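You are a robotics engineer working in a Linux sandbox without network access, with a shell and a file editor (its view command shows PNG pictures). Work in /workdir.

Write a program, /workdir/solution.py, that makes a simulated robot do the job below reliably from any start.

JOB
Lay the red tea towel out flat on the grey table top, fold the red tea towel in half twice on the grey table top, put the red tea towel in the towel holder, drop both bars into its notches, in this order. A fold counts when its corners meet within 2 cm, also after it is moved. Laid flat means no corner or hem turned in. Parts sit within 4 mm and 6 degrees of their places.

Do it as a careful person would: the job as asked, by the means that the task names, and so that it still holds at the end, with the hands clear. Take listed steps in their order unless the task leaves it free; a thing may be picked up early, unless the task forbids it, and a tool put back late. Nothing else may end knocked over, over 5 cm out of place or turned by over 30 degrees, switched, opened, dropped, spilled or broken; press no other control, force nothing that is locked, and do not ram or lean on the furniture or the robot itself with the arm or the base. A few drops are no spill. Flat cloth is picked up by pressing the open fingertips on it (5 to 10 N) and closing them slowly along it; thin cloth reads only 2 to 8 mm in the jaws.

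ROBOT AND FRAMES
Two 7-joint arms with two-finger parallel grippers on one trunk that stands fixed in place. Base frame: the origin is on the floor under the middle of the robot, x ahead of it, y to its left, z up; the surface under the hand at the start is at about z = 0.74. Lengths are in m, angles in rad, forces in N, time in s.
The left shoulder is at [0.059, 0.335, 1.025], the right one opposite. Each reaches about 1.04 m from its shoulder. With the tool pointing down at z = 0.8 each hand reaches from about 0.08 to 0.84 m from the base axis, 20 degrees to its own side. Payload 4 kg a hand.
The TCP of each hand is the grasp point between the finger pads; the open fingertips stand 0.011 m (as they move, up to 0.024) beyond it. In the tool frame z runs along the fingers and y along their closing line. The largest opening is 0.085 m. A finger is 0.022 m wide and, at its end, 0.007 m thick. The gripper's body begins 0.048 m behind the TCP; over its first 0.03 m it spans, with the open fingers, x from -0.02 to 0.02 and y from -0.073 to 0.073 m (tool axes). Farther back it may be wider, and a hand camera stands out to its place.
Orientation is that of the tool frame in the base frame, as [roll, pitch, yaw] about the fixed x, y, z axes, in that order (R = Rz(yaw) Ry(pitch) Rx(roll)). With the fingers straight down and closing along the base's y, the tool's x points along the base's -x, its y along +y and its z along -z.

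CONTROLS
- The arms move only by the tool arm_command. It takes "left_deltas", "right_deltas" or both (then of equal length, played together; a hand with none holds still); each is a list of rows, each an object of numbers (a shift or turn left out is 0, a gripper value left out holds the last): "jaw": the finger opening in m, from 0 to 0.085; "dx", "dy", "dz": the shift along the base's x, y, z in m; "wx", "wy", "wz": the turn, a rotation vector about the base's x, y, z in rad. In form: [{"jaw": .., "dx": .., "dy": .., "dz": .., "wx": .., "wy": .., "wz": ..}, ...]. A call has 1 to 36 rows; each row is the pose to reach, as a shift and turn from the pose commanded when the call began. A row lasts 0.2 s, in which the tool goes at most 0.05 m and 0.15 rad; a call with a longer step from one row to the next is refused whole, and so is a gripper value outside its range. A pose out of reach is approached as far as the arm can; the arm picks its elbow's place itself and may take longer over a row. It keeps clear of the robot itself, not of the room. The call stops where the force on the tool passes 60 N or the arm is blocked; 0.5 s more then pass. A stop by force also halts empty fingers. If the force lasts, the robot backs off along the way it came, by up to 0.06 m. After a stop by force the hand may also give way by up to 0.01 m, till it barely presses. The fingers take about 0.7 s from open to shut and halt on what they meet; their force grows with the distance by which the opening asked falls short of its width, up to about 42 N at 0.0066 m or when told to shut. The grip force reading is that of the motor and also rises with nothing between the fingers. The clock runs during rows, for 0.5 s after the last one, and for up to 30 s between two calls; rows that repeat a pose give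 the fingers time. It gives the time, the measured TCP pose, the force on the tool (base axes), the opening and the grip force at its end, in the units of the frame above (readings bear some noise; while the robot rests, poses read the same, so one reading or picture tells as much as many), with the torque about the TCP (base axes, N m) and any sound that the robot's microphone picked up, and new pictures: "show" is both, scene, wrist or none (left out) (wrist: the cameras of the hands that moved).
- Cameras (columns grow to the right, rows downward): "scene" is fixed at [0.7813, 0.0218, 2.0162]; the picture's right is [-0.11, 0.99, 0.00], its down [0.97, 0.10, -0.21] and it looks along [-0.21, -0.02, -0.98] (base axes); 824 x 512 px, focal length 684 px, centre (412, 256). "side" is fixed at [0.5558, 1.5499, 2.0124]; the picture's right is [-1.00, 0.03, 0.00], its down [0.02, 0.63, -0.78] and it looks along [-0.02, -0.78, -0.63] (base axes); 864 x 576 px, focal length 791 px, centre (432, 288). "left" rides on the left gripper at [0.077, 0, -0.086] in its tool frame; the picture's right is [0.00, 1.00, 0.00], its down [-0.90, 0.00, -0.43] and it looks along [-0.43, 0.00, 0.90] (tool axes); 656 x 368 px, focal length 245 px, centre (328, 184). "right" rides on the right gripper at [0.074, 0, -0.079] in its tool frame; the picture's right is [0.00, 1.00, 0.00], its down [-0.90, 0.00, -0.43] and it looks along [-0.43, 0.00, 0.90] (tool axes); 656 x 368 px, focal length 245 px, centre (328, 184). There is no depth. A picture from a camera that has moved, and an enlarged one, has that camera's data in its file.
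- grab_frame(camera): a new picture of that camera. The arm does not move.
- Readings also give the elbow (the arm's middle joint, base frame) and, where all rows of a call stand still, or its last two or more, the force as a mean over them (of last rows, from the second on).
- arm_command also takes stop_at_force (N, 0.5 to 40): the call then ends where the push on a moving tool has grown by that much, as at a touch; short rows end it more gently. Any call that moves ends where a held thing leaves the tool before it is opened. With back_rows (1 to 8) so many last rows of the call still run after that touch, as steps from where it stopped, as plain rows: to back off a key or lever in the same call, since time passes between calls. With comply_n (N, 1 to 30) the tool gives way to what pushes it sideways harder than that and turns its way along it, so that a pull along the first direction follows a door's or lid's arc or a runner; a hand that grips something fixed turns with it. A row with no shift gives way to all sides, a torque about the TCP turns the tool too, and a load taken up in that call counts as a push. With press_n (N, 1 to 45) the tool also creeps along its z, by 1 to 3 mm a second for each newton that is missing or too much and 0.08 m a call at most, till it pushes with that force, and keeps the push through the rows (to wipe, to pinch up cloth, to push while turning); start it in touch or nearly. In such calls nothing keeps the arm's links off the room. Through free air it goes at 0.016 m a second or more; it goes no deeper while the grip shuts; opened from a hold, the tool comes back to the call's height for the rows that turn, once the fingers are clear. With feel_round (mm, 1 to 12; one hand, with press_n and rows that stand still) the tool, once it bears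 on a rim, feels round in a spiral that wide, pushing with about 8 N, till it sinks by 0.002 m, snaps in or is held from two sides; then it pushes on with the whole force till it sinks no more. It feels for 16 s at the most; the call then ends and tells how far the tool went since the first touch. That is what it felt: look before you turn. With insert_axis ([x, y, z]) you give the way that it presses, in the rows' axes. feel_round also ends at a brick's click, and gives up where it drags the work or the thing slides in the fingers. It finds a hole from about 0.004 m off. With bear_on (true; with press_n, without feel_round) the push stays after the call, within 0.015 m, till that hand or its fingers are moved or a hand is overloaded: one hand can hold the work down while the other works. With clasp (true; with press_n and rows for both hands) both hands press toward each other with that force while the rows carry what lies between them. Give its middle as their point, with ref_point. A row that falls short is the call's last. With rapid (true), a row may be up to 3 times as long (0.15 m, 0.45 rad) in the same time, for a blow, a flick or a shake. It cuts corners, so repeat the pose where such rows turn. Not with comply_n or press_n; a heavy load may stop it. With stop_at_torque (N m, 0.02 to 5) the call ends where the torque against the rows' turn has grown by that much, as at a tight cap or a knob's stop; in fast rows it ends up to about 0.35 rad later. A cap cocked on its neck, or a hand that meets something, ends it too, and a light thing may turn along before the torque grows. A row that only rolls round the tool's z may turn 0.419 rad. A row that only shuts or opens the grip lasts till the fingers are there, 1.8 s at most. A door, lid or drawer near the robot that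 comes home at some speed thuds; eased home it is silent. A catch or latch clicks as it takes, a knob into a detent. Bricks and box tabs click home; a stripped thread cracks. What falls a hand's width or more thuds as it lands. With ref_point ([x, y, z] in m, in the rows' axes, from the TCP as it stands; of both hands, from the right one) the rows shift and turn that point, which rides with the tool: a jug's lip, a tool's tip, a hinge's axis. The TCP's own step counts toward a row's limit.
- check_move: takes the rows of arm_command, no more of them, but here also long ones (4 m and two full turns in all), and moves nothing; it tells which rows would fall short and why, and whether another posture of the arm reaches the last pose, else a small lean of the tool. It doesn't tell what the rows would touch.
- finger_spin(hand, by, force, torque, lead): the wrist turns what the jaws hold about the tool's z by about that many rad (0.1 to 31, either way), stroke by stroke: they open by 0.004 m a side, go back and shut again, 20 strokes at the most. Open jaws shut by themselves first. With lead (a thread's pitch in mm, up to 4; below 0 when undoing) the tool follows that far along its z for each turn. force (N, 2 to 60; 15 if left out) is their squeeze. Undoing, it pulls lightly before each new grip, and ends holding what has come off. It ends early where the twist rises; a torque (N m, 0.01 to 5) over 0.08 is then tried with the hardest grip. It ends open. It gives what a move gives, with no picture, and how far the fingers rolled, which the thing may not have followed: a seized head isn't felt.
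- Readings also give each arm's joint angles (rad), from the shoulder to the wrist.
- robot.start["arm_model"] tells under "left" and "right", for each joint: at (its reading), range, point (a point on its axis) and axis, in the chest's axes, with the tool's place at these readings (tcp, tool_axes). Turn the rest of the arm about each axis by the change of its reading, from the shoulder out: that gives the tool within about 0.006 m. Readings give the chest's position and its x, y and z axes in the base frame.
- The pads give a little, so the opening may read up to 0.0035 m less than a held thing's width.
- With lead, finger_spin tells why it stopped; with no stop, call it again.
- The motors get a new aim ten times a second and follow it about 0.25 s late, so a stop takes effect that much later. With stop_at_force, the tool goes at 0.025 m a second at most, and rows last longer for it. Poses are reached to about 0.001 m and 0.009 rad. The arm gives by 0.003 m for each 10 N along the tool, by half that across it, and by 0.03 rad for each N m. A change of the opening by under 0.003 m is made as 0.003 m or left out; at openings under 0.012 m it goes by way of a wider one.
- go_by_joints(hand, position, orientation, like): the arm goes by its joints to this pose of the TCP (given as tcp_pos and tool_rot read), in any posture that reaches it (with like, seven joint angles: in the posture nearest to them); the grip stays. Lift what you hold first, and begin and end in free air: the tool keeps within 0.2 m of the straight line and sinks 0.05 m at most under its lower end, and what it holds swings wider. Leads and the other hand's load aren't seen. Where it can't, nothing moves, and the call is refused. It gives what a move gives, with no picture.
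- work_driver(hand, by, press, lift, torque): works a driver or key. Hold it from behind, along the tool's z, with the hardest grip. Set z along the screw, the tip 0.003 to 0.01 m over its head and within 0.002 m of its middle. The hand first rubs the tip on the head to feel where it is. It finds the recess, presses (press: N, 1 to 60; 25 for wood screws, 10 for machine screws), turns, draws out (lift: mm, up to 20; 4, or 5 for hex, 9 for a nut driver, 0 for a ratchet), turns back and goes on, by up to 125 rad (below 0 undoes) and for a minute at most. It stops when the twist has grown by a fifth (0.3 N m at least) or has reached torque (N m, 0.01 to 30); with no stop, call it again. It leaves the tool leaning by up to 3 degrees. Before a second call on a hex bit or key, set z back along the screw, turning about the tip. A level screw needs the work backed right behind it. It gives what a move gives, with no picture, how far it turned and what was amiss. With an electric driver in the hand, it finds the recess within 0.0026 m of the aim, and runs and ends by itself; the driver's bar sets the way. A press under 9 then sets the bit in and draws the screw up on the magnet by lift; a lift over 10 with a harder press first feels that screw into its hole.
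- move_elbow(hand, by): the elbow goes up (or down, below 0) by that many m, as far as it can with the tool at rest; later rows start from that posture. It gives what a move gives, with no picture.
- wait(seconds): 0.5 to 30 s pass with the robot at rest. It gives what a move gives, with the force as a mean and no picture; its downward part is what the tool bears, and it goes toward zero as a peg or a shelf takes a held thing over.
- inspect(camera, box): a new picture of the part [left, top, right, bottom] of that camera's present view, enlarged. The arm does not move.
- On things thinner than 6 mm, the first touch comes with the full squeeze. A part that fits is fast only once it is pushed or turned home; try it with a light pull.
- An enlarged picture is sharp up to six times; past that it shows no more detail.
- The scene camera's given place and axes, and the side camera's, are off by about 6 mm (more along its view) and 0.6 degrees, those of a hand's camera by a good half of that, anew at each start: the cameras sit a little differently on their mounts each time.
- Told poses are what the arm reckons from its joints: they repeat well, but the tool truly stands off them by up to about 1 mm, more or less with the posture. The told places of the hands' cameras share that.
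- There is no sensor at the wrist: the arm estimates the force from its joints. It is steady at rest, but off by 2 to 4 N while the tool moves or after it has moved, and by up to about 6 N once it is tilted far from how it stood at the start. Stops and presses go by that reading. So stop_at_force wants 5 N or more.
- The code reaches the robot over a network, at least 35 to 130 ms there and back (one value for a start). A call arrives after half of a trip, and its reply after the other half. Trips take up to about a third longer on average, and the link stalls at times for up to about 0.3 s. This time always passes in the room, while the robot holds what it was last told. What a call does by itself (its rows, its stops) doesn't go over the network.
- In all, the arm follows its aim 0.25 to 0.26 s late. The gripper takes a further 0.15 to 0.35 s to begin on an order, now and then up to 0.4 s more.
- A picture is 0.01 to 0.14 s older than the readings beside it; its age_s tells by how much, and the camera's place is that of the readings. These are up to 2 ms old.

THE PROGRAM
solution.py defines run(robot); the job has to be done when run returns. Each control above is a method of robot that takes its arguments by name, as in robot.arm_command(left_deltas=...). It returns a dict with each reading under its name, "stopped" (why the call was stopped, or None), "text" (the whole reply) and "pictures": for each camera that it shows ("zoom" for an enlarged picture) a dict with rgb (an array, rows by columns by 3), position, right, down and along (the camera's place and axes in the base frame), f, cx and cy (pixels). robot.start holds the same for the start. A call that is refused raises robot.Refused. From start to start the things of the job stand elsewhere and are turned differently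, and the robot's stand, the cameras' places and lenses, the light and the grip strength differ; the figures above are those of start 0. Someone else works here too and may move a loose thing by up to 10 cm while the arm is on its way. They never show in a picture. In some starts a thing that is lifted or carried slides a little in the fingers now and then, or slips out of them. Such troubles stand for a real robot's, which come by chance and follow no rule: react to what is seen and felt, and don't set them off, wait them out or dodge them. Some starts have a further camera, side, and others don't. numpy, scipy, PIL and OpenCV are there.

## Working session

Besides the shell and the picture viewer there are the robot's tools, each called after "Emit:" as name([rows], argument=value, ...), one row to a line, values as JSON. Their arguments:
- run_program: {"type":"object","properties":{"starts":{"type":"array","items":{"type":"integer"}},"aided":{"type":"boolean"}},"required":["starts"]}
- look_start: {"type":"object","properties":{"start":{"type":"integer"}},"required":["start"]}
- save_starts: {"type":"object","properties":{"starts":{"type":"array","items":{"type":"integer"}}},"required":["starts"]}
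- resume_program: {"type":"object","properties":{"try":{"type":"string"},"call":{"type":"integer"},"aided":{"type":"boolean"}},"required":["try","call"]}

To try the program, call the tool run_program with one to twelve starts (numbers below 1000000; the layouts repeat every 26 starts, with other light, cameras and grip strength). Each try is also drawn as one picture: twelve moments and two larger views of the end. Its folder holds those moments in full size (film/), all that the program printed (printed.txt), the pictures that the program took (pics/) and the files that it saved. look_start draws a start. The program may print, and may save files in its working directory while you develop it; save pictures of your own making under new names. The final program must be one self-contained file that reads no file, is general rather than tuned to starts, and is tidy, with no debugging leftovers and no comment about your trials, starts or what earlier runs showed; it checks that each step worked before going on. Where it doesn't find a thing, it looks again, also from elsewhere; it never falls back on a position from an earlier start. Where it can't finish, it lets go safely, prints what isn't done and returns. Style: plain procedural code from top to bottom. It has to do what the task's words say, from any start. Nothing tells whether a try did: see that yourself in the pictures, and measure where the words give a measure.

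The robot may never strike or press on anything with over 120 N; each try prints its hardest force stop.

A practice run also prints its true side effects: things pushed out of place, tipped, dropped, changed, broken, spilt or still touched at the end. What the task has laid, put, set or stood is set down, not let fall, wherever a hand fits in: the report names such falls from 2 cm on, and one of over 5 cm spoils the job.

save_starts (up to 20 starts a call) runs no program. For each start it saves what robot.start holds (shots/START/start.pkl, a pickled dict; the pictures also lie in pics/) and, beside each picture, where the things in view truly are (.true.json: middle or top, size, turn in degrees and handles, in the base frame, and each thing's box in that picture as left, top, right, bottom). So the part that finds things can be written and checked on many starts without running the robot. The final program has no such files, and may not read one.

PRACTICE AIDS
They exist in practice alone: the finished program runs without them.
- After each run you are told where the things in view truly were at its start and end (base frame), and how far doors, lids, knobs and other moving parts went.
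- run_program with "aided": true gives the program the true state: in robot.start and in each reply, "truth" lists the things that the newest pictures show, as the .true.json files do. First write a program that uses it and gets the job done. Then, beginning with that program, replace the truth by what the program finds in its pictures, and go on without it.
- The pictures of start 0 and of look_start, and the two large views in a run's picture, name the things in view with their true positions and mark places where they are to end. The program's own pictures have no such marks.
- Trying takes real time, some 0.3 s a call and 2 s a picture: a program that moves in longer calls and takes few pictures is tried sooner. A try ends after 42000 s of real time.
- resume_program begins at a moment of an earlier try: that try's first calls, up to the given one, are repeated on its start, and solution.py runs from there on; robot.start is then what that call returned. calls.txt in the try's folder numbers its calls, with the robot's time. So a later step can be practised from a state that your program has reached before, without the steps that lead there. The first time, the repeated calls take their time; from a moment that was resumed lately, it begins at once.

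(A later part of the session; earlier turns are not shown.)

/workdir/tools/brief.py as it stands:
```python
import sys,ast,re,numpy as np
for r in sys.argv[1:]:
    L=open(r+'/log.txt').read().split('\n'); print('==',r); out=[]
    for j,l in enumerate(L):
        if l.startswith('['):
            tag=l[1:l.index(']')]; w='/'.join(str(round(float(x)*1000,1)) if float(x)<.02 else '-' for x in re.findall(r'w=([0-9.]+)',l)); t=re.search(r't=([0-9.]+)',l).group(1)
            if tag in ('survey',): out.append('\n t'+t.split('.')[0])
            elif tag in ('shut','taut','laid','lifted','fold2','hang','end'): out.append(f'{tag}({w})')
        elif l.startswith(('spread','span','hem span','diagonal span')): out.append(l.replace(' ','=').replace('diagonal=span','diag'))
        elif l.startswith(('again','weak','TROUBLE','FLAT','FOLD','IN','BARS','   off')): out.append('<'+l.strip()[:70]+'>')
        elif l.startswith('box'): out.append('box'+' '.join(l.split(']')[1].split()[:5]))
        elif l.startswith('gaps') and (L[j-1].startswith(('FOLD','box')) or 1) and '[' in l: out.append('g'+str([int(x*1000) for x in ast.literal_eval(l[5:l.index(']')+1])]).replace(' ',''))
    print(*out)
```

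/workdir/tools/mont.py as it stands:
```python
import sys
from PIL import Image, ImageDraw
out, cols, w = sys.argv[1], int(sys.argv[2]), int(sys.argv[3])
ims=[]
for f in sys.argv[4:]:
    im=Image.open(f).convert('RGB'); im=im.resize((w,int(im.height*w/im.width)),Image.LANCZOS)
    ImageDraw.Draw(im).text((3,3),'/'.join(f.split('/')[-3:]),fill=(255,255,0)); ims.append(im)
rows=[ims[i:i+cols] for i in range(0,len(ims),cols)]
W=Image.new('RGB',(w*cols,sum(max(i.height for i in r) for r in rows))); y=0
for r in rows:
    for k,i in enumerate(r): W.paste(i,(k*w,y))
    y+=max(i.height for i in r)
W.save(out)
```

```bash
cd /workdir; python3 tools/brief.py runs/068_* | cut -c1-700
```

```text
== runs/068_start0

 t13 spread=0.2042 shut(2.6/-) hang(2.6/-) shut(2.6/2.3) <off left 0.0027 stopped in row 20 (left hand): the force on the tool c> <off right 0.0028 stopped in row 20 (left hand): the force on the tool > diag=0.5882 taut(2.6/2.3) laid(2.6/2.3) shut(2.6/2.0) <off left 0.0291 stopped in row 8 (right hand): the force on the tool c> <off right 0.0291 stopped in row 8 (right hand): the force on the tool > hem=span=0.4348 taut(2.6/2.0) laid(2.6/2.0) 
 t97 spread=0.8784 
 t117 spread=0.8838 shut(2.3/2.3) laid(2.3/2.3) 
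 t145 spread=1.0187 shut(5.3/2.3) laid(2.3/2.3) 
 t171 spread=1.0272 box89.6 0.4929 0.3578 0.0056 0.0052 g[341,348,487,489,602,593] box89.6 0.4919 0.3575 0.0059 0.0056 <FLAT> shut(2.6/2.6) hang(2.6/2.6) laid(2.6/2.6) <FOLD1> 
 t204 box90.0 0.496 0.1789 0.0064 0.0071 g[19,2,498,487,499,486] box89.9 0.495 0.1768 0.0071 0.0085 shut(-/2.6) <FOLD2> g[21,2,24,4,23,4] box-88.9 0.2488 0.1768 0.0028 0.0039 shut(-/5.6) g[25,1,29,4,28,4] g[29,2,33,2,31,4] <IN> g[29,2,33,2,31,4] box-92.3 0.2453 0.179 0.0066 0.0048 <off right 0.0225 stopped in row 4 (right hand): the force on the tool > <off right 0.0218 stopped in row 4 (right hand): the force on the tool > <off right 0.0222 stopped in row 4 (right hand): the force on the tool > <off right 0.0221 stopped in row 3 (right hand): the force on the tool > <off right 0.0221 stopped in row 4 (right hand): the force on the tool > <off right 0.0219 stopped in row 4 (right hand): the 
== runs/068_start10

 t15 spread=0.2172 shut(-/2.2) hang(-/2.2) shut(1.5/2.2) <weak> shut(2.2/2.2) <off left 0.0026 stopped in row 21 (right hand): the force on the tool > <off right 0.0023 stopped in row 21 (right hand): the force on the tool> diag=0.5883 taut(3.3/3.3) laid(3.0/3.0) shut(1.9/2.2) <off left 0.0239 stopped in row 10 (right hand): the force on the tool > <off right 0.0253 stopped in row 10 (right hand): the force on the tool> hem=span=0.4438 taut(1.9/3.0) laid(1.9/2.2) 
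 t110 spread=0.9235 
 t136 spread=0.9062 shut(2.2/0.0) <weak> 
 t149 spread=0.8895 shut(3.0/2.2) laid(3.0/2.2) 
 t175 spread=1.0129 shut(2.2/0.0) <weak> 
 t188 spread=1.0091 shut(2.2/2.2) laid(2.2/2.2) 
 t212 spread=0.9413 box91.3 0.4953 0.3251 0.005 0.0066 g[311,301,497,477,584,566] box91.5 0.4934 0.3241 0.0052 0.009 shut(2.2/2.2) laid(2.2/2.2) 
 t239 spread=1.0247 box88.3 0.4942 0.357 0.0112 0.005 g[343,341,485,487,607,581] box88.4 0.4919 0.3562 0.0089 0.005 shut(3.0/2.2) laid(3.0/2.2) 
 t267 spread=1.0317 box89.8 0.4976 0.3567 0.0084 0.0042 g[353,333,495,480,596,596] box89.9 0.496 0.356 0.0087 0.0038 <FLAT> shut(3.3/2.2) hang(3.0/2.2) laid(3.0/2.2) <FOLD1> 
 t300 box90.0 0.4999 0.1797 0.0059 0.0061 g[11,7,495,491,500,486] box90.0 0.497 0.178 0.0055 0.0065 shut(-/4.4) <FOLD2> g[9,11,8,25,19,16] box-91.6 0.2479 0.1797 0.0059 0.0052 shut(-/6.3) g[9,15,9,25,21,17] g[5,17,8,25,21,13] <IN> g[5,17,8,26,22,13] box-88.1 0.2468 0.1822 0.0057 0.0043 <BARS> end(-/-) g[5,17,8,26,22,13]
== runs/068_start3

 t15 spread=0.1755 shut(-/7.6) hang(-/3.2) shut(1.9/3.2) <off left 0.0674 stopped in row 9 (right hand): the force on the tool c> <off right 0.0678 stopped in row 9 (right hand): the force on the tool > diag=0.4578 taut(1.9/3.2) laid(1.9/2.9) hang(1.9/-) shut(1.9/2.4) diag=0.5919 taut(1.9/2.4) laid(1.9/2.4) shut(1.6/2.4) <weak> shut(2.4/2.4) <off left 0.0279 stopped in row 9 (right hand): the force on the tool c> <off right 0.0277 stopped in row 9 (right hand): the force on the tool > hem=span=0.4374 taut(2.4/2.4) laid(2.4/2.4) 
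 t160 spread=0.8828 
 t184 spread=0.8762 shut(-/2.4) hang(-/2.4) shut(2.4/2.4) <off left 0.0062 stopped in row 21 (right hand): the force on the tool > <off right 0.0063 stopped in row 21 (right hand): the force on the tool> diag=0.5806 taut(2.4/2.4) laid(2.4/2.4) shut(2.4/1.9) <off left 0.0277 stopped in row 9 (right hand): the force on the tool c> <off right 0.027 stopped in row 9 (right hand): the force on the tool c> hem=span=0.4383 taut(2.4/1.9) laid(2.4/1.9) 
 t273 spread=0.8629 shut(2.4/2.4) laid(2.4/2.4) 
 t297 spread=1.0248 shut(6.7/2.4) <off left 0.0035 stopped in row 4 (left hand): the held thing left the > <off right 0.0025 stopped in row 4 (left hand): the held thing left the> <again: the left hand is empty> 
 t323 spread=0.2264 shut(-/2.9) hang(-/2.9) shut(2.4/2.9) <off left 0.0433 stopped in row 15 (left hand): the force on the tool c> <off right 0.0413 stopped in row 15 (left hand): the force on the tool > diag=0.5084 taut(2.4/2.9) laid(2.4/2.9) shut(2.9/2.9) hem=span=0.489 taut(4.0/2.9) laid(3.6/2.9) 
 t416 spread=0.6543 shut(-/1.9) hang(-/1.9) shut(1.9/1.9) diag=0.591 taut(1.9/1.9) laid(1.9/1.9) shut(1.9/2.4) <off left 0.0331 stopped in row 8 (left hand): the force on the tool ch> <off right 0.0323 stopped in row 8 (left hand): the force on the tool c> hem=span=0.4277 taut(1.9/2.9) laid(1.9/2.4) 
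 t507 spread=0.9955 shut(2.4/2.4) laid(2.4/2.4) 
 t533 spread=1.0197 shut(2.4/6.5) laid(2.4/2.4) <TROUBLE the towel does not lie flat> end(-/-) g[340,332,485,478,596,578]
== runs/068_start4

 t15 spread=0.2116 shut(-/1.7) hang(-/1.7) shut(7.3/1.7) <off left 0.0078 stopped in row 3 (left hand): the held thing left the > <weak> shut(2.8/1.7) diag=0.5924 taut(2.8/1.7) laid(2.8/1.7) hang(-/1.7) shut(2.0/1.7) diag=0.5918 taut(1.7/1.7) laid(1.7/1.7) hang(1.7/-) shut(1.7/1.7) <off left 0.0067 stopped in row 21 (left hand): the force on the tool c> <off right 0.0066 stopped in row 21 (left hand): the force on the tool > diag=0.5798 taut(1.7/1.7) laid(1.7/1.7) shut(1.7/2.8) <off left 0.0232 stopped in row 10 (right hand): the force on the tool > <off right 0.0221 stopped in row 10 (right hand): the force on the tool> hem=span=0.4477 taut(1.7/2.5) laid(1.7/2.5) 
 t225 spread=0.8943 
 t247 spread=0.8787 shut(2.5/2.5) laid(2.5/2.5) 
 t274 spread=1.0207 shut(2.5/2.8) laid(2.5/2.5) 
 t301 spread=1.024 box90.2 0.4931 0.3579 0.0096 0.0045 g[335,330,476,493,594,581] box90.2 0.4907 0.3571 0.0098 0.0052 shut(2.5/2.8) laid(2.5/2.8) 
 t332 spread=1.0255 box91.5 0.4934 0.3573 0.008 0.0061 g[338,346,492,481,602,587] box91.5 0.4912 0.3566 0.0088 0.0062 <FLAT> shut(2.5/3.9) hang(2.5/2.5) laid(2.5/2.5) <FOLD1> 
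 t363 box89.7 0.4965 0.1797 0.008 0.0051 g[4,6,492,497,498,491] box89.7 0.4939 0.1785 0.008 0.006 shut(-/6.4) <off right 0.0041 stopped in row 4 (right hand): the held thing left th> <weak> shut(-/5.3) <FOLD2> g[4,151,145,15,11,142] box-89.2 0.2382 0.1813 0.0094 0.007 shut(-/6.7) <off right 0.0258 stopped in row 3 (right hand): the held thing left th> <TROUBLE the towel does not lie folded in the holder> end(-/-) g[5,149,145,14,10,141]
== runs/068_start6

 t11 spread=0.2182 shut(2.1/-) hang(1.6/-) shut(1.6/2.1) diag=0.5925 taut(1.6/2.9) laid(1.6/2.3) shut(2.3/2.1) <off left 0.0183 stopped in row 11 (left hand): the force on the tool c> <off right 0.0181 stopped in row 11 (left hand): the force on the tool > hem=span=0.4566 taut(2.3/2.1) laid(2.3/2.1) 
 t103 spread=0.8856 
 t121 spread=0.8846 shut(2.3/2.3) laid(2.3/2.3) 
 t145 spread=0.9461 shut(6.5/2.3) <off left 0.0035 stopped in row 4 (left hand): the held thing left the > <off right 0.0064 stopped in row 4 (left hand): the held thing left the> <weak> 
 t160 spread=0.9246 shut(6.8/2.9) laid(1.6/2.9) 
 t187 spread=0.8849 shut(2.3/5.7) laid(2.3/2.1) 
 t213 spread=1.0202 box91.9 0.4934 0.3555 0.0067 0.0058 g[339,341,484,481,599,582] box92.0 0.4912 0.3548 0.0052 0.0064 <FLAT> shut(2.3/4.4) <off right 0.0086  []> hang(2.3/2.3) laid(2.3/2.3) <FOLD1> 
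 t241 box89.8 0.498 0.1794 0.0065 0.0054 g[10,15,482,497,495,484] box90.0 0.495 0.177 0.0063 0.0079 shut(-/4.4) <FOLD2> g[173,15,175,25,177,33] box-91.2 0.2409 0.1779 0.0126 0.0098 shut(-/3.9) <off right 0.0086  []> g[174,15,176,24,178,32] g[172,14,172,21,173,27] <IN> g[172,14,172,21,173,26] box-88.7 0.241 0.1744 0.0042 0.012 <off right 0.0213 stopped in row 6 (right hand): the force on the tool > <off right 0.0214 stopped in row 4 (right hand): the force on the tool > <off right 0.0215 stopped in row 4 (right hand): the force on the tool > <off right 0.0215 stopped in row 4 (right hand): the force on the tool > <off right 0.0213 stopped in row 3 (right hand): the force on the tool > <off ri
== runs/068_start9

 t15 spread=0.1814 shut(-/2.5) hang(-/2.5) shut(2.5/2.5) <off left 0.0192 stopped in row 19 (right hand): the force on the tool > <off right 0.0204 stopped in row 19 (right hand): the force on the tool> diag=0.5534 taut(2.5/2.5) laid(2.5/2.5) shut(2.5/2.2) <off left 0.0288 stopped in row 9 (left hand): the force on the tool ch> <off right 0.0287 stopped in row 9 (left hand): the force on the tool c> hem=span=0.4355 taut(2.5/2.2) laid(2.5/2.2) 
 t98 spread=0.8616 
 t115 spread=0.8573 shut(2.9/5.0) laid(2.9/2.5) 
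 t139 spread=1.0347 shut(4.7/2.5) laid(2.2/2.5) 
 t163 spread=1.027 box91.7 0.4944 0.3566 0.008 0.007 g[336,342,496,477,602,584] box91.8 0.4925 0.3562 0.009 0.007 <FLAT> shut(2.5/4.3) hang(2.5/2.5) laid(2.5/2.5) <FOLD1> 
 t190 box90.0 0.4996 0.1799 0.0075 0.0066 g[5,3,494,494,497,491] box90.1 0.4969 0.1791 0.0086 0.0067 shut(-/5.8) <FOLD2> g[5,5,10,15,13,13] box-89.4 0.2483 0.1818 0.007 0.0037 shut(-/4.7) g[5,6,10,16,14,14] g[4,7,11,18,16,14] <IN> g[4,7,11,18,16,14] box-92.0 0.2466 0.1798 0.0052 0.0032 <off right 0.0214 stopped in row 5 (right hand): the force on the tool > <off right 0.0215 stopped in row 4 (right hand): the force on the tool > <off right 0.0212 stopped in row 4 (right hand): the force on the tool > <off right 0.0213 stopped in row 4 (right hand): the force on the tool > <off right 0.0213 stopped in row 4 (right hand): the force on the tool > <off right 0.0214 stopped in row 4 (right hand):
```

```bash
cd /workdir; for s in 0 4 6 9 10; do echo "== $s"; awk '/^FOLD1/{f=1} /^IN/{f=0} f' runs/068_start$s/log.txt | grep -E '^(SIDES|flap|in |K K|depths|shift|corner|weak|   elbow|   off)|^\[(K|level|landed|free)\]' | cut -c1-330 | sed 's/F=\[[^]]*\]//g; s/real=[0-9]*//'; done
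```

```text
== 0
SIDES first fold [0.493, 0.179] len l/r [0.008, -0.002] br behind/ahead [0.0, -0.001] [0.019, 0.002, 0.498, 0.487, 0.499, 0.486] [[0.374, -0.068, 0.741], [0.377, -0.056, 0.756], [0.373, 0.431, 0.743], [0.373, 0.43, 0.741]]
   elbow left 0.436 -0.2094 -0.216 3.0 None
corner [0.55, -0.064] [0.549, -0.063]
flap K-guess [-0.013, -0.004, 0.002] [0.018, -0.012, -0.005] lean [0.005, 0.396]
in K-guess [-0.011, -0.004, 0.001] [0.019, -0.012, -0.005] lean [0.005, 0.396]
K K-guess [0.005, -0.015, -0.002] [-0.021, -0.005, 0.005] lean [0.005, 0.396]
[K] t=233.6  l:[0.387, 0.341, 0.822] y110 w=0.0023  r:[0.396, 0.304, 0.954] y92 w=0.0026 
[level] t=236.2  l:[0.394, 0.273, 0.921] y180 w=0.0023  r:[0.524, 0.279, 0.92] y90 w=0.0026 
depths [0.03, 0.027, 0.027, 0.027, 0.026, 0.026, 0.026, 0.026, 0.026, 0.025, 0.025] [[-0.045, -0.217, 0.07], [-0.045, -0.217, 0.073]]
shift [0.001, -0.013] [0.372, 0.42] depth 0.0285
[landed] t=239.3  l:[0.394, 0.394, 0.758] y180 w=0.0023  r:[0.525, 0.4, 0.752] y90 w=0.0026 
[free] t=242.8  l:[0.387, 0.649, 0.991] y180 w=0.0224  r:[0.529, 0.368, 0.859] y90 w=0.0119 
SIDES second fold [0.246, 0.179] len l/r [0.0, 0.005] br behind/ahead [-0.003, 0.002] [0.021, 0.002, 0.024, 0.004, 0.023, 0.004] [[0.376, 0.42, 0.764], [0.37, 0.418, 0.744], [0.368, 0.421, 0.742], [0.369, 0.42, 0.741]]
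== 4
SIDES first fold [0.492, 0.178] len l/r [0.009, -0.0] br behind/ahead [-0.002, -0.001] [0.004, 0.006, 0.492, 0.497, 0.498, 0.491] [[0.374, 0.084, 0.741], [0.378, 0.083, 0.741], [0.375, -0.414, 0.744], [0.375, -0.408, 0.745]]
corner [0.549, -0.411] [0.546, -0.41]
   off right 0.0041 stopped in row 4 (right hand): the held thing left the tool; []
weak
corner [0.546, -0.41] [0.541, -0.412]
flap K-guess [0.011, -0.03, 0.013] [0.022, -0.003, -0.021] lean [0.006, 0.398]
   elbow left -1.033 -0.7861 -0.806 1.8 None
   elbow left -1.033 -0.0037 -0.03 4.7 None
in K-guess [0.012, -0.032, 0.013] [0.025, -0.005, -0.021] lean [0.006, 0.398]
K K-guess [0.006, -0.039, 0.014] [-0.005, 0.005, -0.017] lean [0.006, 0.398]
[K] t=414.9  l:[0.375, -0.01, 0.831] y110 w=0.002  r:[0.383, -0.042, 0.955] y92 w=0.0028 
[level] t=418.5  l:[0.401, -0.072, 0.92] y180 w=0.002  r:[0.52, -0.067, 0.92] y90 w=0.0028 
depths [0.028, 0.028, 0.027, 0.026, 0.027, 0.027, 0.026, 0.026, 0.026, 0.026, 0.025, 0.025, 0.024, 0.024, 0.024, 0.024, 0.024, 0.024] [[-0.04, -0.002, -0.028], [0.05, -0.085, 0.091]]
shift [0.002, -0.014] [0.375, 0.073] depth 0.0278
[landed] t=421.6  l:[0.4, 0.046, 0.758] y179 w=0.002  r:[0.523, 0.052, 0.752] y90 w=0.0031 
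[free] t=425.4  l:[0.386, 0.304, 0.99] y180 w=0.0221  r:[0.526, 0.022, 0.859] y89 w=0.0123 
   elbow right 0.944 0.129 0.143 2.9 None
SIDES second fold [0.246, 0.178] len l/r [-0.013, -0.007] br behind/ahead [0.007, 0.003] [0.004, 0.151, 0.145, 0.015, 0.011, 0.142] [[0.372, 0.072, 0.741], [0.376, 0.071, 0.741], [0.364, 0.073, 0.749], [0.471, -0.034, 0.747]]
   off right 0.0258 stopped in row 3 (right hand): the held thing left the tool; []
   elbow left 0.733 0.0725 0.175 2.7 None
== 6
SIDES first fold [0.492, 0.177] len l/r [0.009, -0.002] br behind/ahead [-0.0, 0.001] [0.01, 0.015, 0.482, 0.497, 0.495, 0.484] [[0.469, -0.072, 0.751], [0.469, -0.074, 0.741], [0.473, 0.423, 0.746], [0.472, 0.41, 0.754]]
corner [0.645, -0.073] [0.644, -0.071]
flap K-guess [0.016, 0.005, -0.003] [0.056, 0.007, 0.005] lean [0.003, 0.398]
in K-guess [0.018, 0.005, -0.003] [0.068, -0.001, 0.006] lean [0.003, 0.398]
K K-guess [-0.02, 0.003, 0.004] [0.059, 0.005, 0.005] lean [0.003, 0.398]
[K] t=265.9  l:[0.481, 0.333, 0.824] y110 w=0.0021  r:[0.489, 0.298, 0.955] y92 w=0.0021 
[level] t=268.5  l:[0.494, 0.266, 0.92] y180 w=0.0016  r:[0.624, 0.269, 0.92] y90 w=0.0021 
depths [0.033, 0.032, 0.032, 0.032, 0.032, 0.032, 0.031, 0.031, 0.03, 0.03, 0.03, 0.03, 0.03, 0.029, 0.028, 0.028] [[-0.044, -0.212, 0.068], [-0.044, -0.196, 0.067]]
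shift [0.002, -0.017] [0.471, 0.409] depth 0.0328
[landed] t=271.6  l:[0.496, 0.379, 0.758] y180 w=0.0016  r:[0.626, 0.387, 0.754] y90 w=0.0021 
[free] t=275.7  l:[0.484, 0.638, 0.99] y180 w=0.0216  r:[0.627, 0.355, 0.857] y90 w=0.012 
SIDES second fold [0.246, 0.177] len l/r [-0.015, 0.003] br behind/ahead [-0.003, 0.005] [0.173, 0.015, 0.175, 0.025, 0.177, 0.033] [[0.643, 0.364, 0.745], [0.482, 0.427, 0.759], [0.472, 0.409, 0.745], [0.471, 0.396, 0.753]]
   off right 0.0086  []
== 9
SIDES first fold [0.493, 0.178] len l/r [0.008, 0.001] br behind/ahead [-0.002, 0.003] [0.005, 0.003, 0.494, 0.494, 0.497, 0.491] [[0.415, 0.137, 0.742], [0.419, 0.134, 0.741], [0.418, -0.36, 0.741], [0.417, -0.357, 0.742]]
corner [0.593, -0.358] [0.591, -0.357]
flap K-guess [-0.0, -0.007, -0.004] [-0.005, -0.001, -0.006] lean [0.0, 0.405]
   elbow left -0.946 -0.6553 -0.672 1.7 None
   elbow left -0.946 0.1406 0.106 4.4 None
in K-guess [-0.001, -0.007, -0.004] [-0.007, -0.002, -0.006] lean [0.0, 0.405]
K K-guess [-0.019, -0.004, -0.002] [-0.009, -0.007, -0.009] lean [0.0, 0.405]
[K] t=219.2  l:[0.428, 0.045, 0.825] y110 w=0.0025  r:[0.436, 0.01, 0.955] y93 w=0.0025 
[level] t=222.3  l:[0.444, -0.02, 0.921] y180 w=0.0025  r:[0.57, -0.013, 0.918] y90 w=0.0025 
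depths [0.029, 0.029, 0.028, 0.028, 0.028, 0.028, 0.028, 0.027, 0.026, 0.026, 0.026, 0.026, 0.026, 0.025, 0.025, 0.024, 0.024, 0.024] [[-0.027, 0.012, -0.024], [-0.031, -0.003, -0.018]]
shift [0.0, -0.011] [0.413, 0.128] depth 0.028
[landed] t=225.3  l:[0.443, 0.103, 0.758] y180 w=0.0025  r:[0.571, 0.111, 0.751] y90 w=0.0025 
[free] t=228.8  l:[0.429, 0.358, 0.989] y180 w=0.0223  r:[0.574, 0.079, 0.861] y90 w=0.0122 
SIDES second fold [0.246, 0.178] len l/r [0.005, 0.003] br behind/ahead [0.007, 0.003] [0.005, 0.005, 0.01, 0.015, 0.013, 0.013] [[0.412, 0.128, 0.742], [0.416, 0.125, 0.741], [0.411, 0.127, 0.755], [0.408, 0.128, 0.751]]
== 10
SIDES first fold [0.497, 0.178] len l/r [0.009, -0.002] br behind/ahead [-0.001, 0.002] [0.011, 0.007, 0.495, 0.491, 0.5, 0.486] [[0.415, 0.368, 0.751], [0.416, 0.359, 0.744], [0.421, -0.132, 0.741], [0.416, -0.127, 0.741]]
corner [0.592, -0.129] [0.589, -0.128]
flap K-guess [0.003, -0.002, -0.001] [-0.003, 0.002, -0.002] lean [-0.0, 0.407]
in K-guess [0.001, -0.003, -0.002] [-0.005, 0.002, -0.002] lean [-0.0, 0.407]
K K-guess [-0.021, -0.002, 0.001] [-0.009, -0.003, -0.006] lean [-0.0, 0.407]
[K] t=325.5  l:[0.427, 0.276, 0.824] y110 w=0.0022  r:[0.435, 0.24, 0.954] y92 w=0.0022 
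[level] t=328.1  l:[0.442, 0.212, 0.921] y180 w=0.0022  r:[0.568, 0.22, 0.92] y90 w=0.003 
depths [0.03, 0.03, 0.03, 0.03, 0.03, 0.029, 0.029, 0.028, 0.028, 0.028, 0.028, 0.027, 0.027, 0.026, 0.026, 0.026, 0.026, 0.026] [[-0.026, 0.014, -0.026], [-0.03, -0.001, -0.022]]
shift [0.002, -0.015] [0.415, 0.356] depth 0.03
[landed] t=331.2  l:[0.442, 0.329, 0.757] y180 w=0.0022  r:[0.571, 0.337, 0.752] y90 w=0.0022 
[free] t=334.5  l:[0.429, 0.585, 0.991] y180 w=0.0226  r:[0.576, 0.304, 0.859] y90 w=0.0126 
SIDES second fold [0.248, 0.178] len l/r [-0.001, 0.004] br behind/ahead [0.002, 0.003] [0.009, 0.011, 0.008, 0.025, 0.019, 0.016] [[0.422, 0.36, 0.747], [0.423, 0.354, 0.741], [0.428, 0.36, 0.765], [0.424, 0.362, 0.755]]
```

```bash
cd /workdir; F=""; for s in 0 4 6 9 10; do d=runs/068_start$s; F="$F $(ls $d/v*_measure.jpg | tail -2) $(ls $d/v*_levelr.jpg) $(ls $d/v*_stack.jpg | head -1)"; done; python3 tools/mont.py /tmp/m.jpg 4 480 $F; ls runs/068_start0 | tail -40 | tr '\n' ' '
```

```text
v17_survey.jpg v17_survey.pkl v18_measure.jpg v18_measure.pkl v19_fold.jpg v19_fold.pkl v20_level.jpg v20_level.pkl v21_levelr.jpg v22_holder.jpg v22_holder.pkl v23_stack.jpg v23_stack.pkl v24_carry.jpg v25_stack.jpg v25_stack.pkl v26_holder.jpg v26_holder.pkl v27_bar.jpg v27_bar.pkl v28_holder.jpg v28_holder.pkl v29_holder.jpg v29_holder.pkl v30_bar.jpg v30_bar.pkl v31_holder.jpg v31_holder.pkl v32_holder.jpg v32_holder.pkl v33_holder.jpg v33_holder.pkl v34_holder.jpg v34_holder.pkl v35_holder.jpg v35_holder.pkl v36_holder.jpg v36_holder.pkl v37_holder.jpg v37_holder.pkl 
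```

View /tmp/m.jpg

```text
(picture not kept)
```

```bash
cd /workdir; for s in 0 6 9 10; do echo "== $s"; awk '/^IN/{f=1} f' runs/068_start$s/log.txt | grep -E '^(holder|bar|seated|plan|again|shift|TROUBLE|BARS)' | cut -c1-170 | awk '/^shift/{n++; if(n>2) next} !/^shift/{n=0} 1' | head -32; done | cut -c1-150; python3 tools/mont.py /tmp/m.jpg 3 640 runs/068_start0/v2[89]_holder.jpg runs/068_start0/v31_holder.jpg $(ls runs/068_start6/v*_holder.jpg | sed -n '4p;6p') $(ls runs/068_start9/v*_holder.jpg | sed -n '4p')
```

```text
== 0
holder [0.52, -0.275, 0.0, 0.0] [0.5182, -0.2725, 0.0015, -0.0028] ('holder', 112, 112, 1e-05) [([0.518, -0.274, 0.77], -90.0, 0)]
seated [] taken []
bars at (-0.2, 0.0) [[0.34, -0.275, 1.571, 0.0], [0.284, -0.263, 1.466, 0.0]]
bar [0.284, -0.263, 1.466, 0.0] [0.282, -0.2626, 1.4795, -0.0023] ('bar', 43, 44, 8e-05) [([0.284, -0.263, 0.751], -5.0, 0), ([0.341, -0.274, 0.751], 
plan 4.6211 3.1431 0.0 0.3
holder still? None [([0.518, -0.343, 0.84], -90.0, 0), ([0.341, -0.274, 0.751], -180.0, 0)]
holder [0.52, -0.275, 0.0, 0.0] [0.5184, -0.2726, 0.0017, -0.0034] ('holder', 89, 112, 2e-05) [([0.518, -0.274, 0.77], -90.0, 0)]
shift 0.0 high 0.0008
holder [0.52, -0.275, 0.0, 0.0] [0.518, -0.2725, 0.0018, -0.0032] ('holder', 112, 112, 1e-05) [([0.518, -0.274, 0.77], -90.0, 0)]
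seated? [-0.0026, 0.0039, -0.0034, 0.019] ('bar', 33, 44, 0.0001)
seated [] taken []
bars at (-0.2, 0.0) [[0.34, -0.274, 1.571, 0.0]]
bar [0.344, -0.27, 1.571, 0.02] [0.3402, -0.2731, 1.5711, -0.0025] ('bar', 44, 44, 3e-05) [([0.518, -0.343, 0.793], -90.0, 0), ([0.341, -0.274, 0.751]
plan 4.7126 3.1434 0.0 0.0
holder still? None [([0.518, -0.343, 0.793], -90.0, 0), ([0.518, -0.343, 0.841], 90.0, 0)]
holder [0.52, -0.274, 0.0, 0.0] [0.518, -0.2727, 0.0021, -0.0031] ('holder', 92, 112, 2e-05) [([0.518, -0.274, 0.77], -90.0, 0)]
shift 0.0 high 0.0225
shift 0.003 high 0.0218
holder [0.52, -0.275, 0.0, 0.0] [0.5183, -0.2728, 0.0015, -0.0032] ('holder', 112, 112, 1e-05) [([0.518, -0.274, 0.77], -90.0, 0)]
seated? [-0.0014, -0.0003, -0.0057, 0.0184] ('bar', 38, 44, 0.00023)
seated [] taken [-1]
bars at (-0.2, 0.0) []
bars at (0.0, 0.0) [[0.516, -0.343, -0.035, 0.055]]
bars at None [[0.61, -0.28, 1.571, 0.0]]
bars at (-0.1, 0.25) []
bars at (0.2, 0.0) []
again: no loose bar is seen
holder [0.52, -0.275, 0.0, 0.0] [0.5182, -0.2723, 0.002, -0.003] ('holder', 112, 112, 0.0) [([0.518, -0.274, 0.77], -90.0, 0)]
seated? [-0.0015, -0.0, -0.0047, 0.0192] ('bar', 38, 44, 0.00025)
seated [] taken [-1]
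bars at (-0.2, 0.0) []
bars at (0.0, 0.0) [[0.516, -0.342, 0.035, 0.055]]
== 6
holder [0.719, -0.274, 0.0, 0.0] [0.7172, -0.2726, -0.0035, -0.0035] ('holder', 112, 112, 1e-05) [([0.718, -0.274, 0.77], -90.0, 0)]
seated [] taken []
bars at (-0.2, 0.0) [[0.495, -0.267, 1.571, 0.0], [0.551, -0.251, -1.536, 0.0]]
bar [0.495, -0.267, 1.571, 0.0] [0.4928, -0.2635, 1.5817, -0.0026] ('bar', 44, 44, 2e-05) [([0.495, -0.264, 0.751], -179.0, 0), ([0.554, -0.252, 0.751
plan 1.5817 3.1381 0.0 0.0
holder still? None [([0.718, -0.344, 0.84], -91.0, 0), ([0.554, -0.252, 0.751], -178.0, 0)]
holder [0.715, -0.275, 0.0, 0.0] [0.7173, -0.2726, -0.003, -0.0038] ('holder', 91, 112, 2e-05) [([0.718, -0.274, 0.77], -90.0, 0)]
shift 0.0 high 0.0004
holder [0.719, -0.275, 0.0, 0.0] [0.7173, -0.2723, -0.0028, -0.004] ('holder', 112, 112, 1e-05) [([0.718, -0.274, 0.77], -90.0, 0)]
seated? [-0.0027, 0.0011, 0.0009, 0.0056] ('bar', 33, 44, 0.0003)
seated [] taken []
bars at (-0.2, 0.0) [[0.551, -0.25, -1.536, 0.0]]
bar [0.551, -0.254, -1.536, 0.0] [0.5516, -0.2514, -1.534, -0.0028] ('bar', 44, 44, 1e-05) [([0.718, -0.344, 0.793], -90.0, 0), ([0.554, -0.252, 0.751
plan 1.6076 3.1388 0.0 0.0
holder still? None [([0.718, -0.344, 0.793], -90.0, 0), ([0.717, -0.344, 0.841], -91.0, 0)]
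holder [0.719, -0.274, 0.0, 0.0] [0.7177, -0.2725, -0.0032, -0.0038] ('holder', 91, 112, 1e-05) [([0.718, -0.274, 0.77], -90.0, 0)]
shift 0.0 high 0.0213
shift 0.003 high 0.0214
holder [0.72, -0.274, 0.0, 0.0] [0.7172, -0.2728, -0.0032, -0.0039] ('holder', 112, 112, 3e-05) [([0.718, -0.274, 0.77], -90.0, 0)]
seated [] taken [-1]
bars at (-0.2, 0.0) []
bars at (0.0, 0.0) [[0.711, -0.343, -0.035, 0.055]]
bars at None []
bars at (-0.1, 0.25) []
bars at (0.2, 0.0) []
again: no loose bar is seen
holder [0.719, -0.275, 0.0, 0.0] [0.7173, -0.2724, -0.0031, -0.0038] ('holder', 112, 112, 1e-05) [([0.718, -0.274, 0.77], -90.0, 0)]
seated [] taken [-1]
bars at (-0.2, 0.0) []
bars at (0.0, 0.0) [[0.703, -0.342, -0.035, 0.055]]
bars at None []
bars at (-0.1, 0.25) [[0.635, -0.284, 1.571, 0.0]]
== 9
holder [0.666, -0.626, 0.0, 0.0] [0.6683, -0.6244, 0.0017, -0.0028] ('holder', 112, 112, 1e-05) [([0.668, -0.624, 0.77], -90.0, 0)]
seated [] taken []
bars at (-0.2, 0.0) [[0.426, -0.626, 1.571, 0.0], [0.494, -0.626, -1.501, 0.0]]
bar [0.426, -0.626, 1.571, 0.0] [0.4258, -0.6227, 1.5859, -0.0023] ('bar', 44, 44, 2e-05) [([0.426, -0.622, 0.751], -179.0, 0), ([0.494, -0.623, 0.751
plan 1.5859 3.1433 0.0 -0.1
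holder still? None [([0.667, -0.694, 0.84], -90.0, 0), ([0.494, -0.623, 0.751], -176.0, 0)]
holder [0.67, -0.626, 0.0, 0.0] [0.6682, -0.6244, 0.0014, -0.0028] ('holder', 90, 112, 1e-05) [([0.668, -0.624, 0.77], -90.0, 0)]
shift 0.0 high 0.0004
holder [0.67, -0.626, 0.0, 0.0] [0.6682, -0.6242, 0.0016, -0.0026] ('holder', 112, 112, 1e-05) [([0.668, -0.624, 0.77], -90.0, 0)]
seated? [-0.0051, 0.003, 0.0012, 0.0142] ('bar', 37, 44, 0.00032)
seated [] taken []
bars at (-0.2, 0.0) [[0.494, -0.622, -1.501, 0.0]]
bar [0.494, -0.626, -1.501, 0.0] [0.494, -0.6238, -1.4982, -0.0021] ('bar', 44, 44, 2e-05) [([0.668, -0.694, 0.793], -90.0, 0), ([0.494, -0.623, 0.751
plan 1.6434 3.1432 0.0 -0.1
holder still? None [([0.668, -0.694, 0.793], -90.0, 0), ([0.668, -0.695, 0.841], -91.0, 0)]
holder [0.67, -0.626, 0.0, 0.0] [0.668, -0.6242, 0.0015, -0.0029] ('holder', 90, 112, 1e-05) [([0.668, -0.624, 0.77], -90.0, 0)]
shift 0.0 high 0.0214
shift 0.003 high 0.0215
holder [0.67, -0.626, 0.0, 0.0] [0.6684, -0.6242, 0.0016, -0.0028] ('holder', 112, 112, 1e-05) [([0.668, -0.624, 0.77], -90.0, 0)]
seated? [-0.0016, 0.0023, -0.0287, 0.0191] ('bar', 31, 44, 0.00026)
seated [] taken [-1]
bars at (-0.2, 0.0) []
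bars at (0.0, 0.0) [[0.758, -0.61, 1.536, 0.0], [0.658, -0.694, -0.035, 0.055]]
bars at None [[0.67, -0.704, 0.0, 0.055], [0.654, -0.744, 0.0, 0.0]]
bar [0.682, -0.692, 0.0, 0.055] [0.6672, -0.6933, 0.0022, 0.062] ('bar', 41, 44, 2e-05) [([0.668, -0.694, 0.793], -90.0, 0), ([0.667, -0.694, 0.815], 
plan 3.1438 3.1431 0.0 -0.1
holder still? None [([0.668, -0.694, 0.793], -90.0, 0), ([0.667, -0.554, 0.843], -90.0, 1)]
holder [0.67, -0.626, 0.0, 0.0] [0.6682, -0.6242, 0.0016, -0.0028] ('holder', 92, 112, 2e-05) [([0.668, -0.624, 0.77], -90.0, 0)]
shift 0.0 high 0.0045
holder [0.67, -0.626, 0.0, 0.0] [0.6682, -0.6241, 0.0021, -0.0029] ('holder', 112, 112, 1e-05) [([0.668, -0.624, 0.77], -90.0, 0)]
seated? [-0.0004, -0.0021, 0.0052, -0.0031] ('bar', 41, 44, 0.00018)
seated? [-0.0011, 0.0011, -0.0025, -0.0033] ('bar', 32, 44, 8e-05)
== 10
holder [0.668, -0.327, 0.0, 0.0] [0.6667, -0.3252, 0.0012, -0.0024] ('holder', 112, 112, 0.0) [([0.668, -0.324, 0.77], -90.0, 0)]
seated [] taken []
bars at (-0.2, 0.0) [[0.421, -0.331, 1.536, 0.02], [0.481, -0.395, 1.536, 0.0]]
bar [0.417, -0.331, 1.501, 0.0] [0.4148, -0.3291, 1.5259, -0.0011] ('bar', 44, 44, 0.00024) [([0.417, -0.328, 0.751], -2.0, 0), ([0.485, -0.339, 0.751
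plan 4.6675 3.1428 0.0 0.0
holder still? None [([0.668, -0.395, 0.841], -90.0, 0), ([0.485, -0.339, 0.751], 178.0, 0)]
holder [0.669, -0.327, 0.0, 0.0] [0.6667, -0.3253, 0.0011, -0.0021] ('holder', 90, 112, 2e-05) [([0.668, -0.324, 0.77], -90.0, 0)]
shift 0.0 high 0.0
holder [0.669, -0.327, 0.0, 0.0] [0.6664, -0.3253, 0.0015, -0.0019] ('holder', 112, 112, 1e-05) [([0.668, -0.324, 0.77], -90.0, 0)]
seated? [-0.0009, -0.0006, -0.0026, -0.0013] ('bar', 33, 44, 4e-05)
seated [-1] taken [-1]
bars at (-0.2, 0.0) [[0.48, -0.395, 1.536, 0.0]]
bars at (0.0, 0.0) [[0.664, -0.395, 0.0, 0.042], [0.496, -0.327, 1.536, 0.02]]
bars at None [[0.666, -0.396, 0.0, 0.055], [0.75, -0.312, 1.571, 0.02]]
bar [0.754, -0.336, 1.571, 0.0] False ('bar', 33, 44, 4e-05) [([0.667, -0.394, 0.793], -90.0, 0), ([0.485, -0.339, 0.751], 178.0, 0)]
bar [0.754, -0.336, 1.571, 0.0] False ('bar', 33, 44, 4e-05) [([0.667, -0.394, 0.793], -90.0, 0), ([0.485, -0.339, 0.751], 178.0, 0)]
bar [0.754, -0.336, 1.571, 0.0] False ('bar', 33, 44, 4e-05) [([0.667, -0.394, 0.793], -90.0, 0), ([0.485, -0.339, 0.751], 178.0, 0)]
bars at (-0.1, 0.25) [[0.504, -0.293, 1.536, 0.055]]
bar [0.484, -0.341, 1.501, 0.0] [0.4829, -0.3397, 1.5314, -0.0011] ('bar', 44, 44, 1e-05) [([0.667, -0.394, 0.793], -90.0, 0), ([0.485, -0.339, 0.751]
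plan 4.6729 3.1431 0.0 0.0
holder still? None [([0.667, -0.394, 0.793], -90.0, 0), ([0.667, -0.255, 0.84], 90.0, 0)]
holder [0.668, -0.327, 0.0, 0.0] [0.6669, -0.3251, 0.0013, -0.0022] ('holder', 90, 112, 2e-05) [([0.668, -0.324, 0.77], -90.0, 0)]
shift 0.0 high 0.0007
holder [0.669, -0.327, 0.0, 0.0] [0.6668, -0.3251, 0.0009, -0.0021] ('holder', 112, 112, 1e-05) [([0.668, -0.324, 0.77], -90.0, 0)]
seated? [-0.001, -0.0004, 0.0017, -0.0018] ('bar', 35, 44, 2e-05)
seated? [-0.0002, -0.0006, -0.0065, -0.0022] ('bar', 36, 44, 0.00021)
seated [-1, 1] taken [-1, 1]
BARS
```

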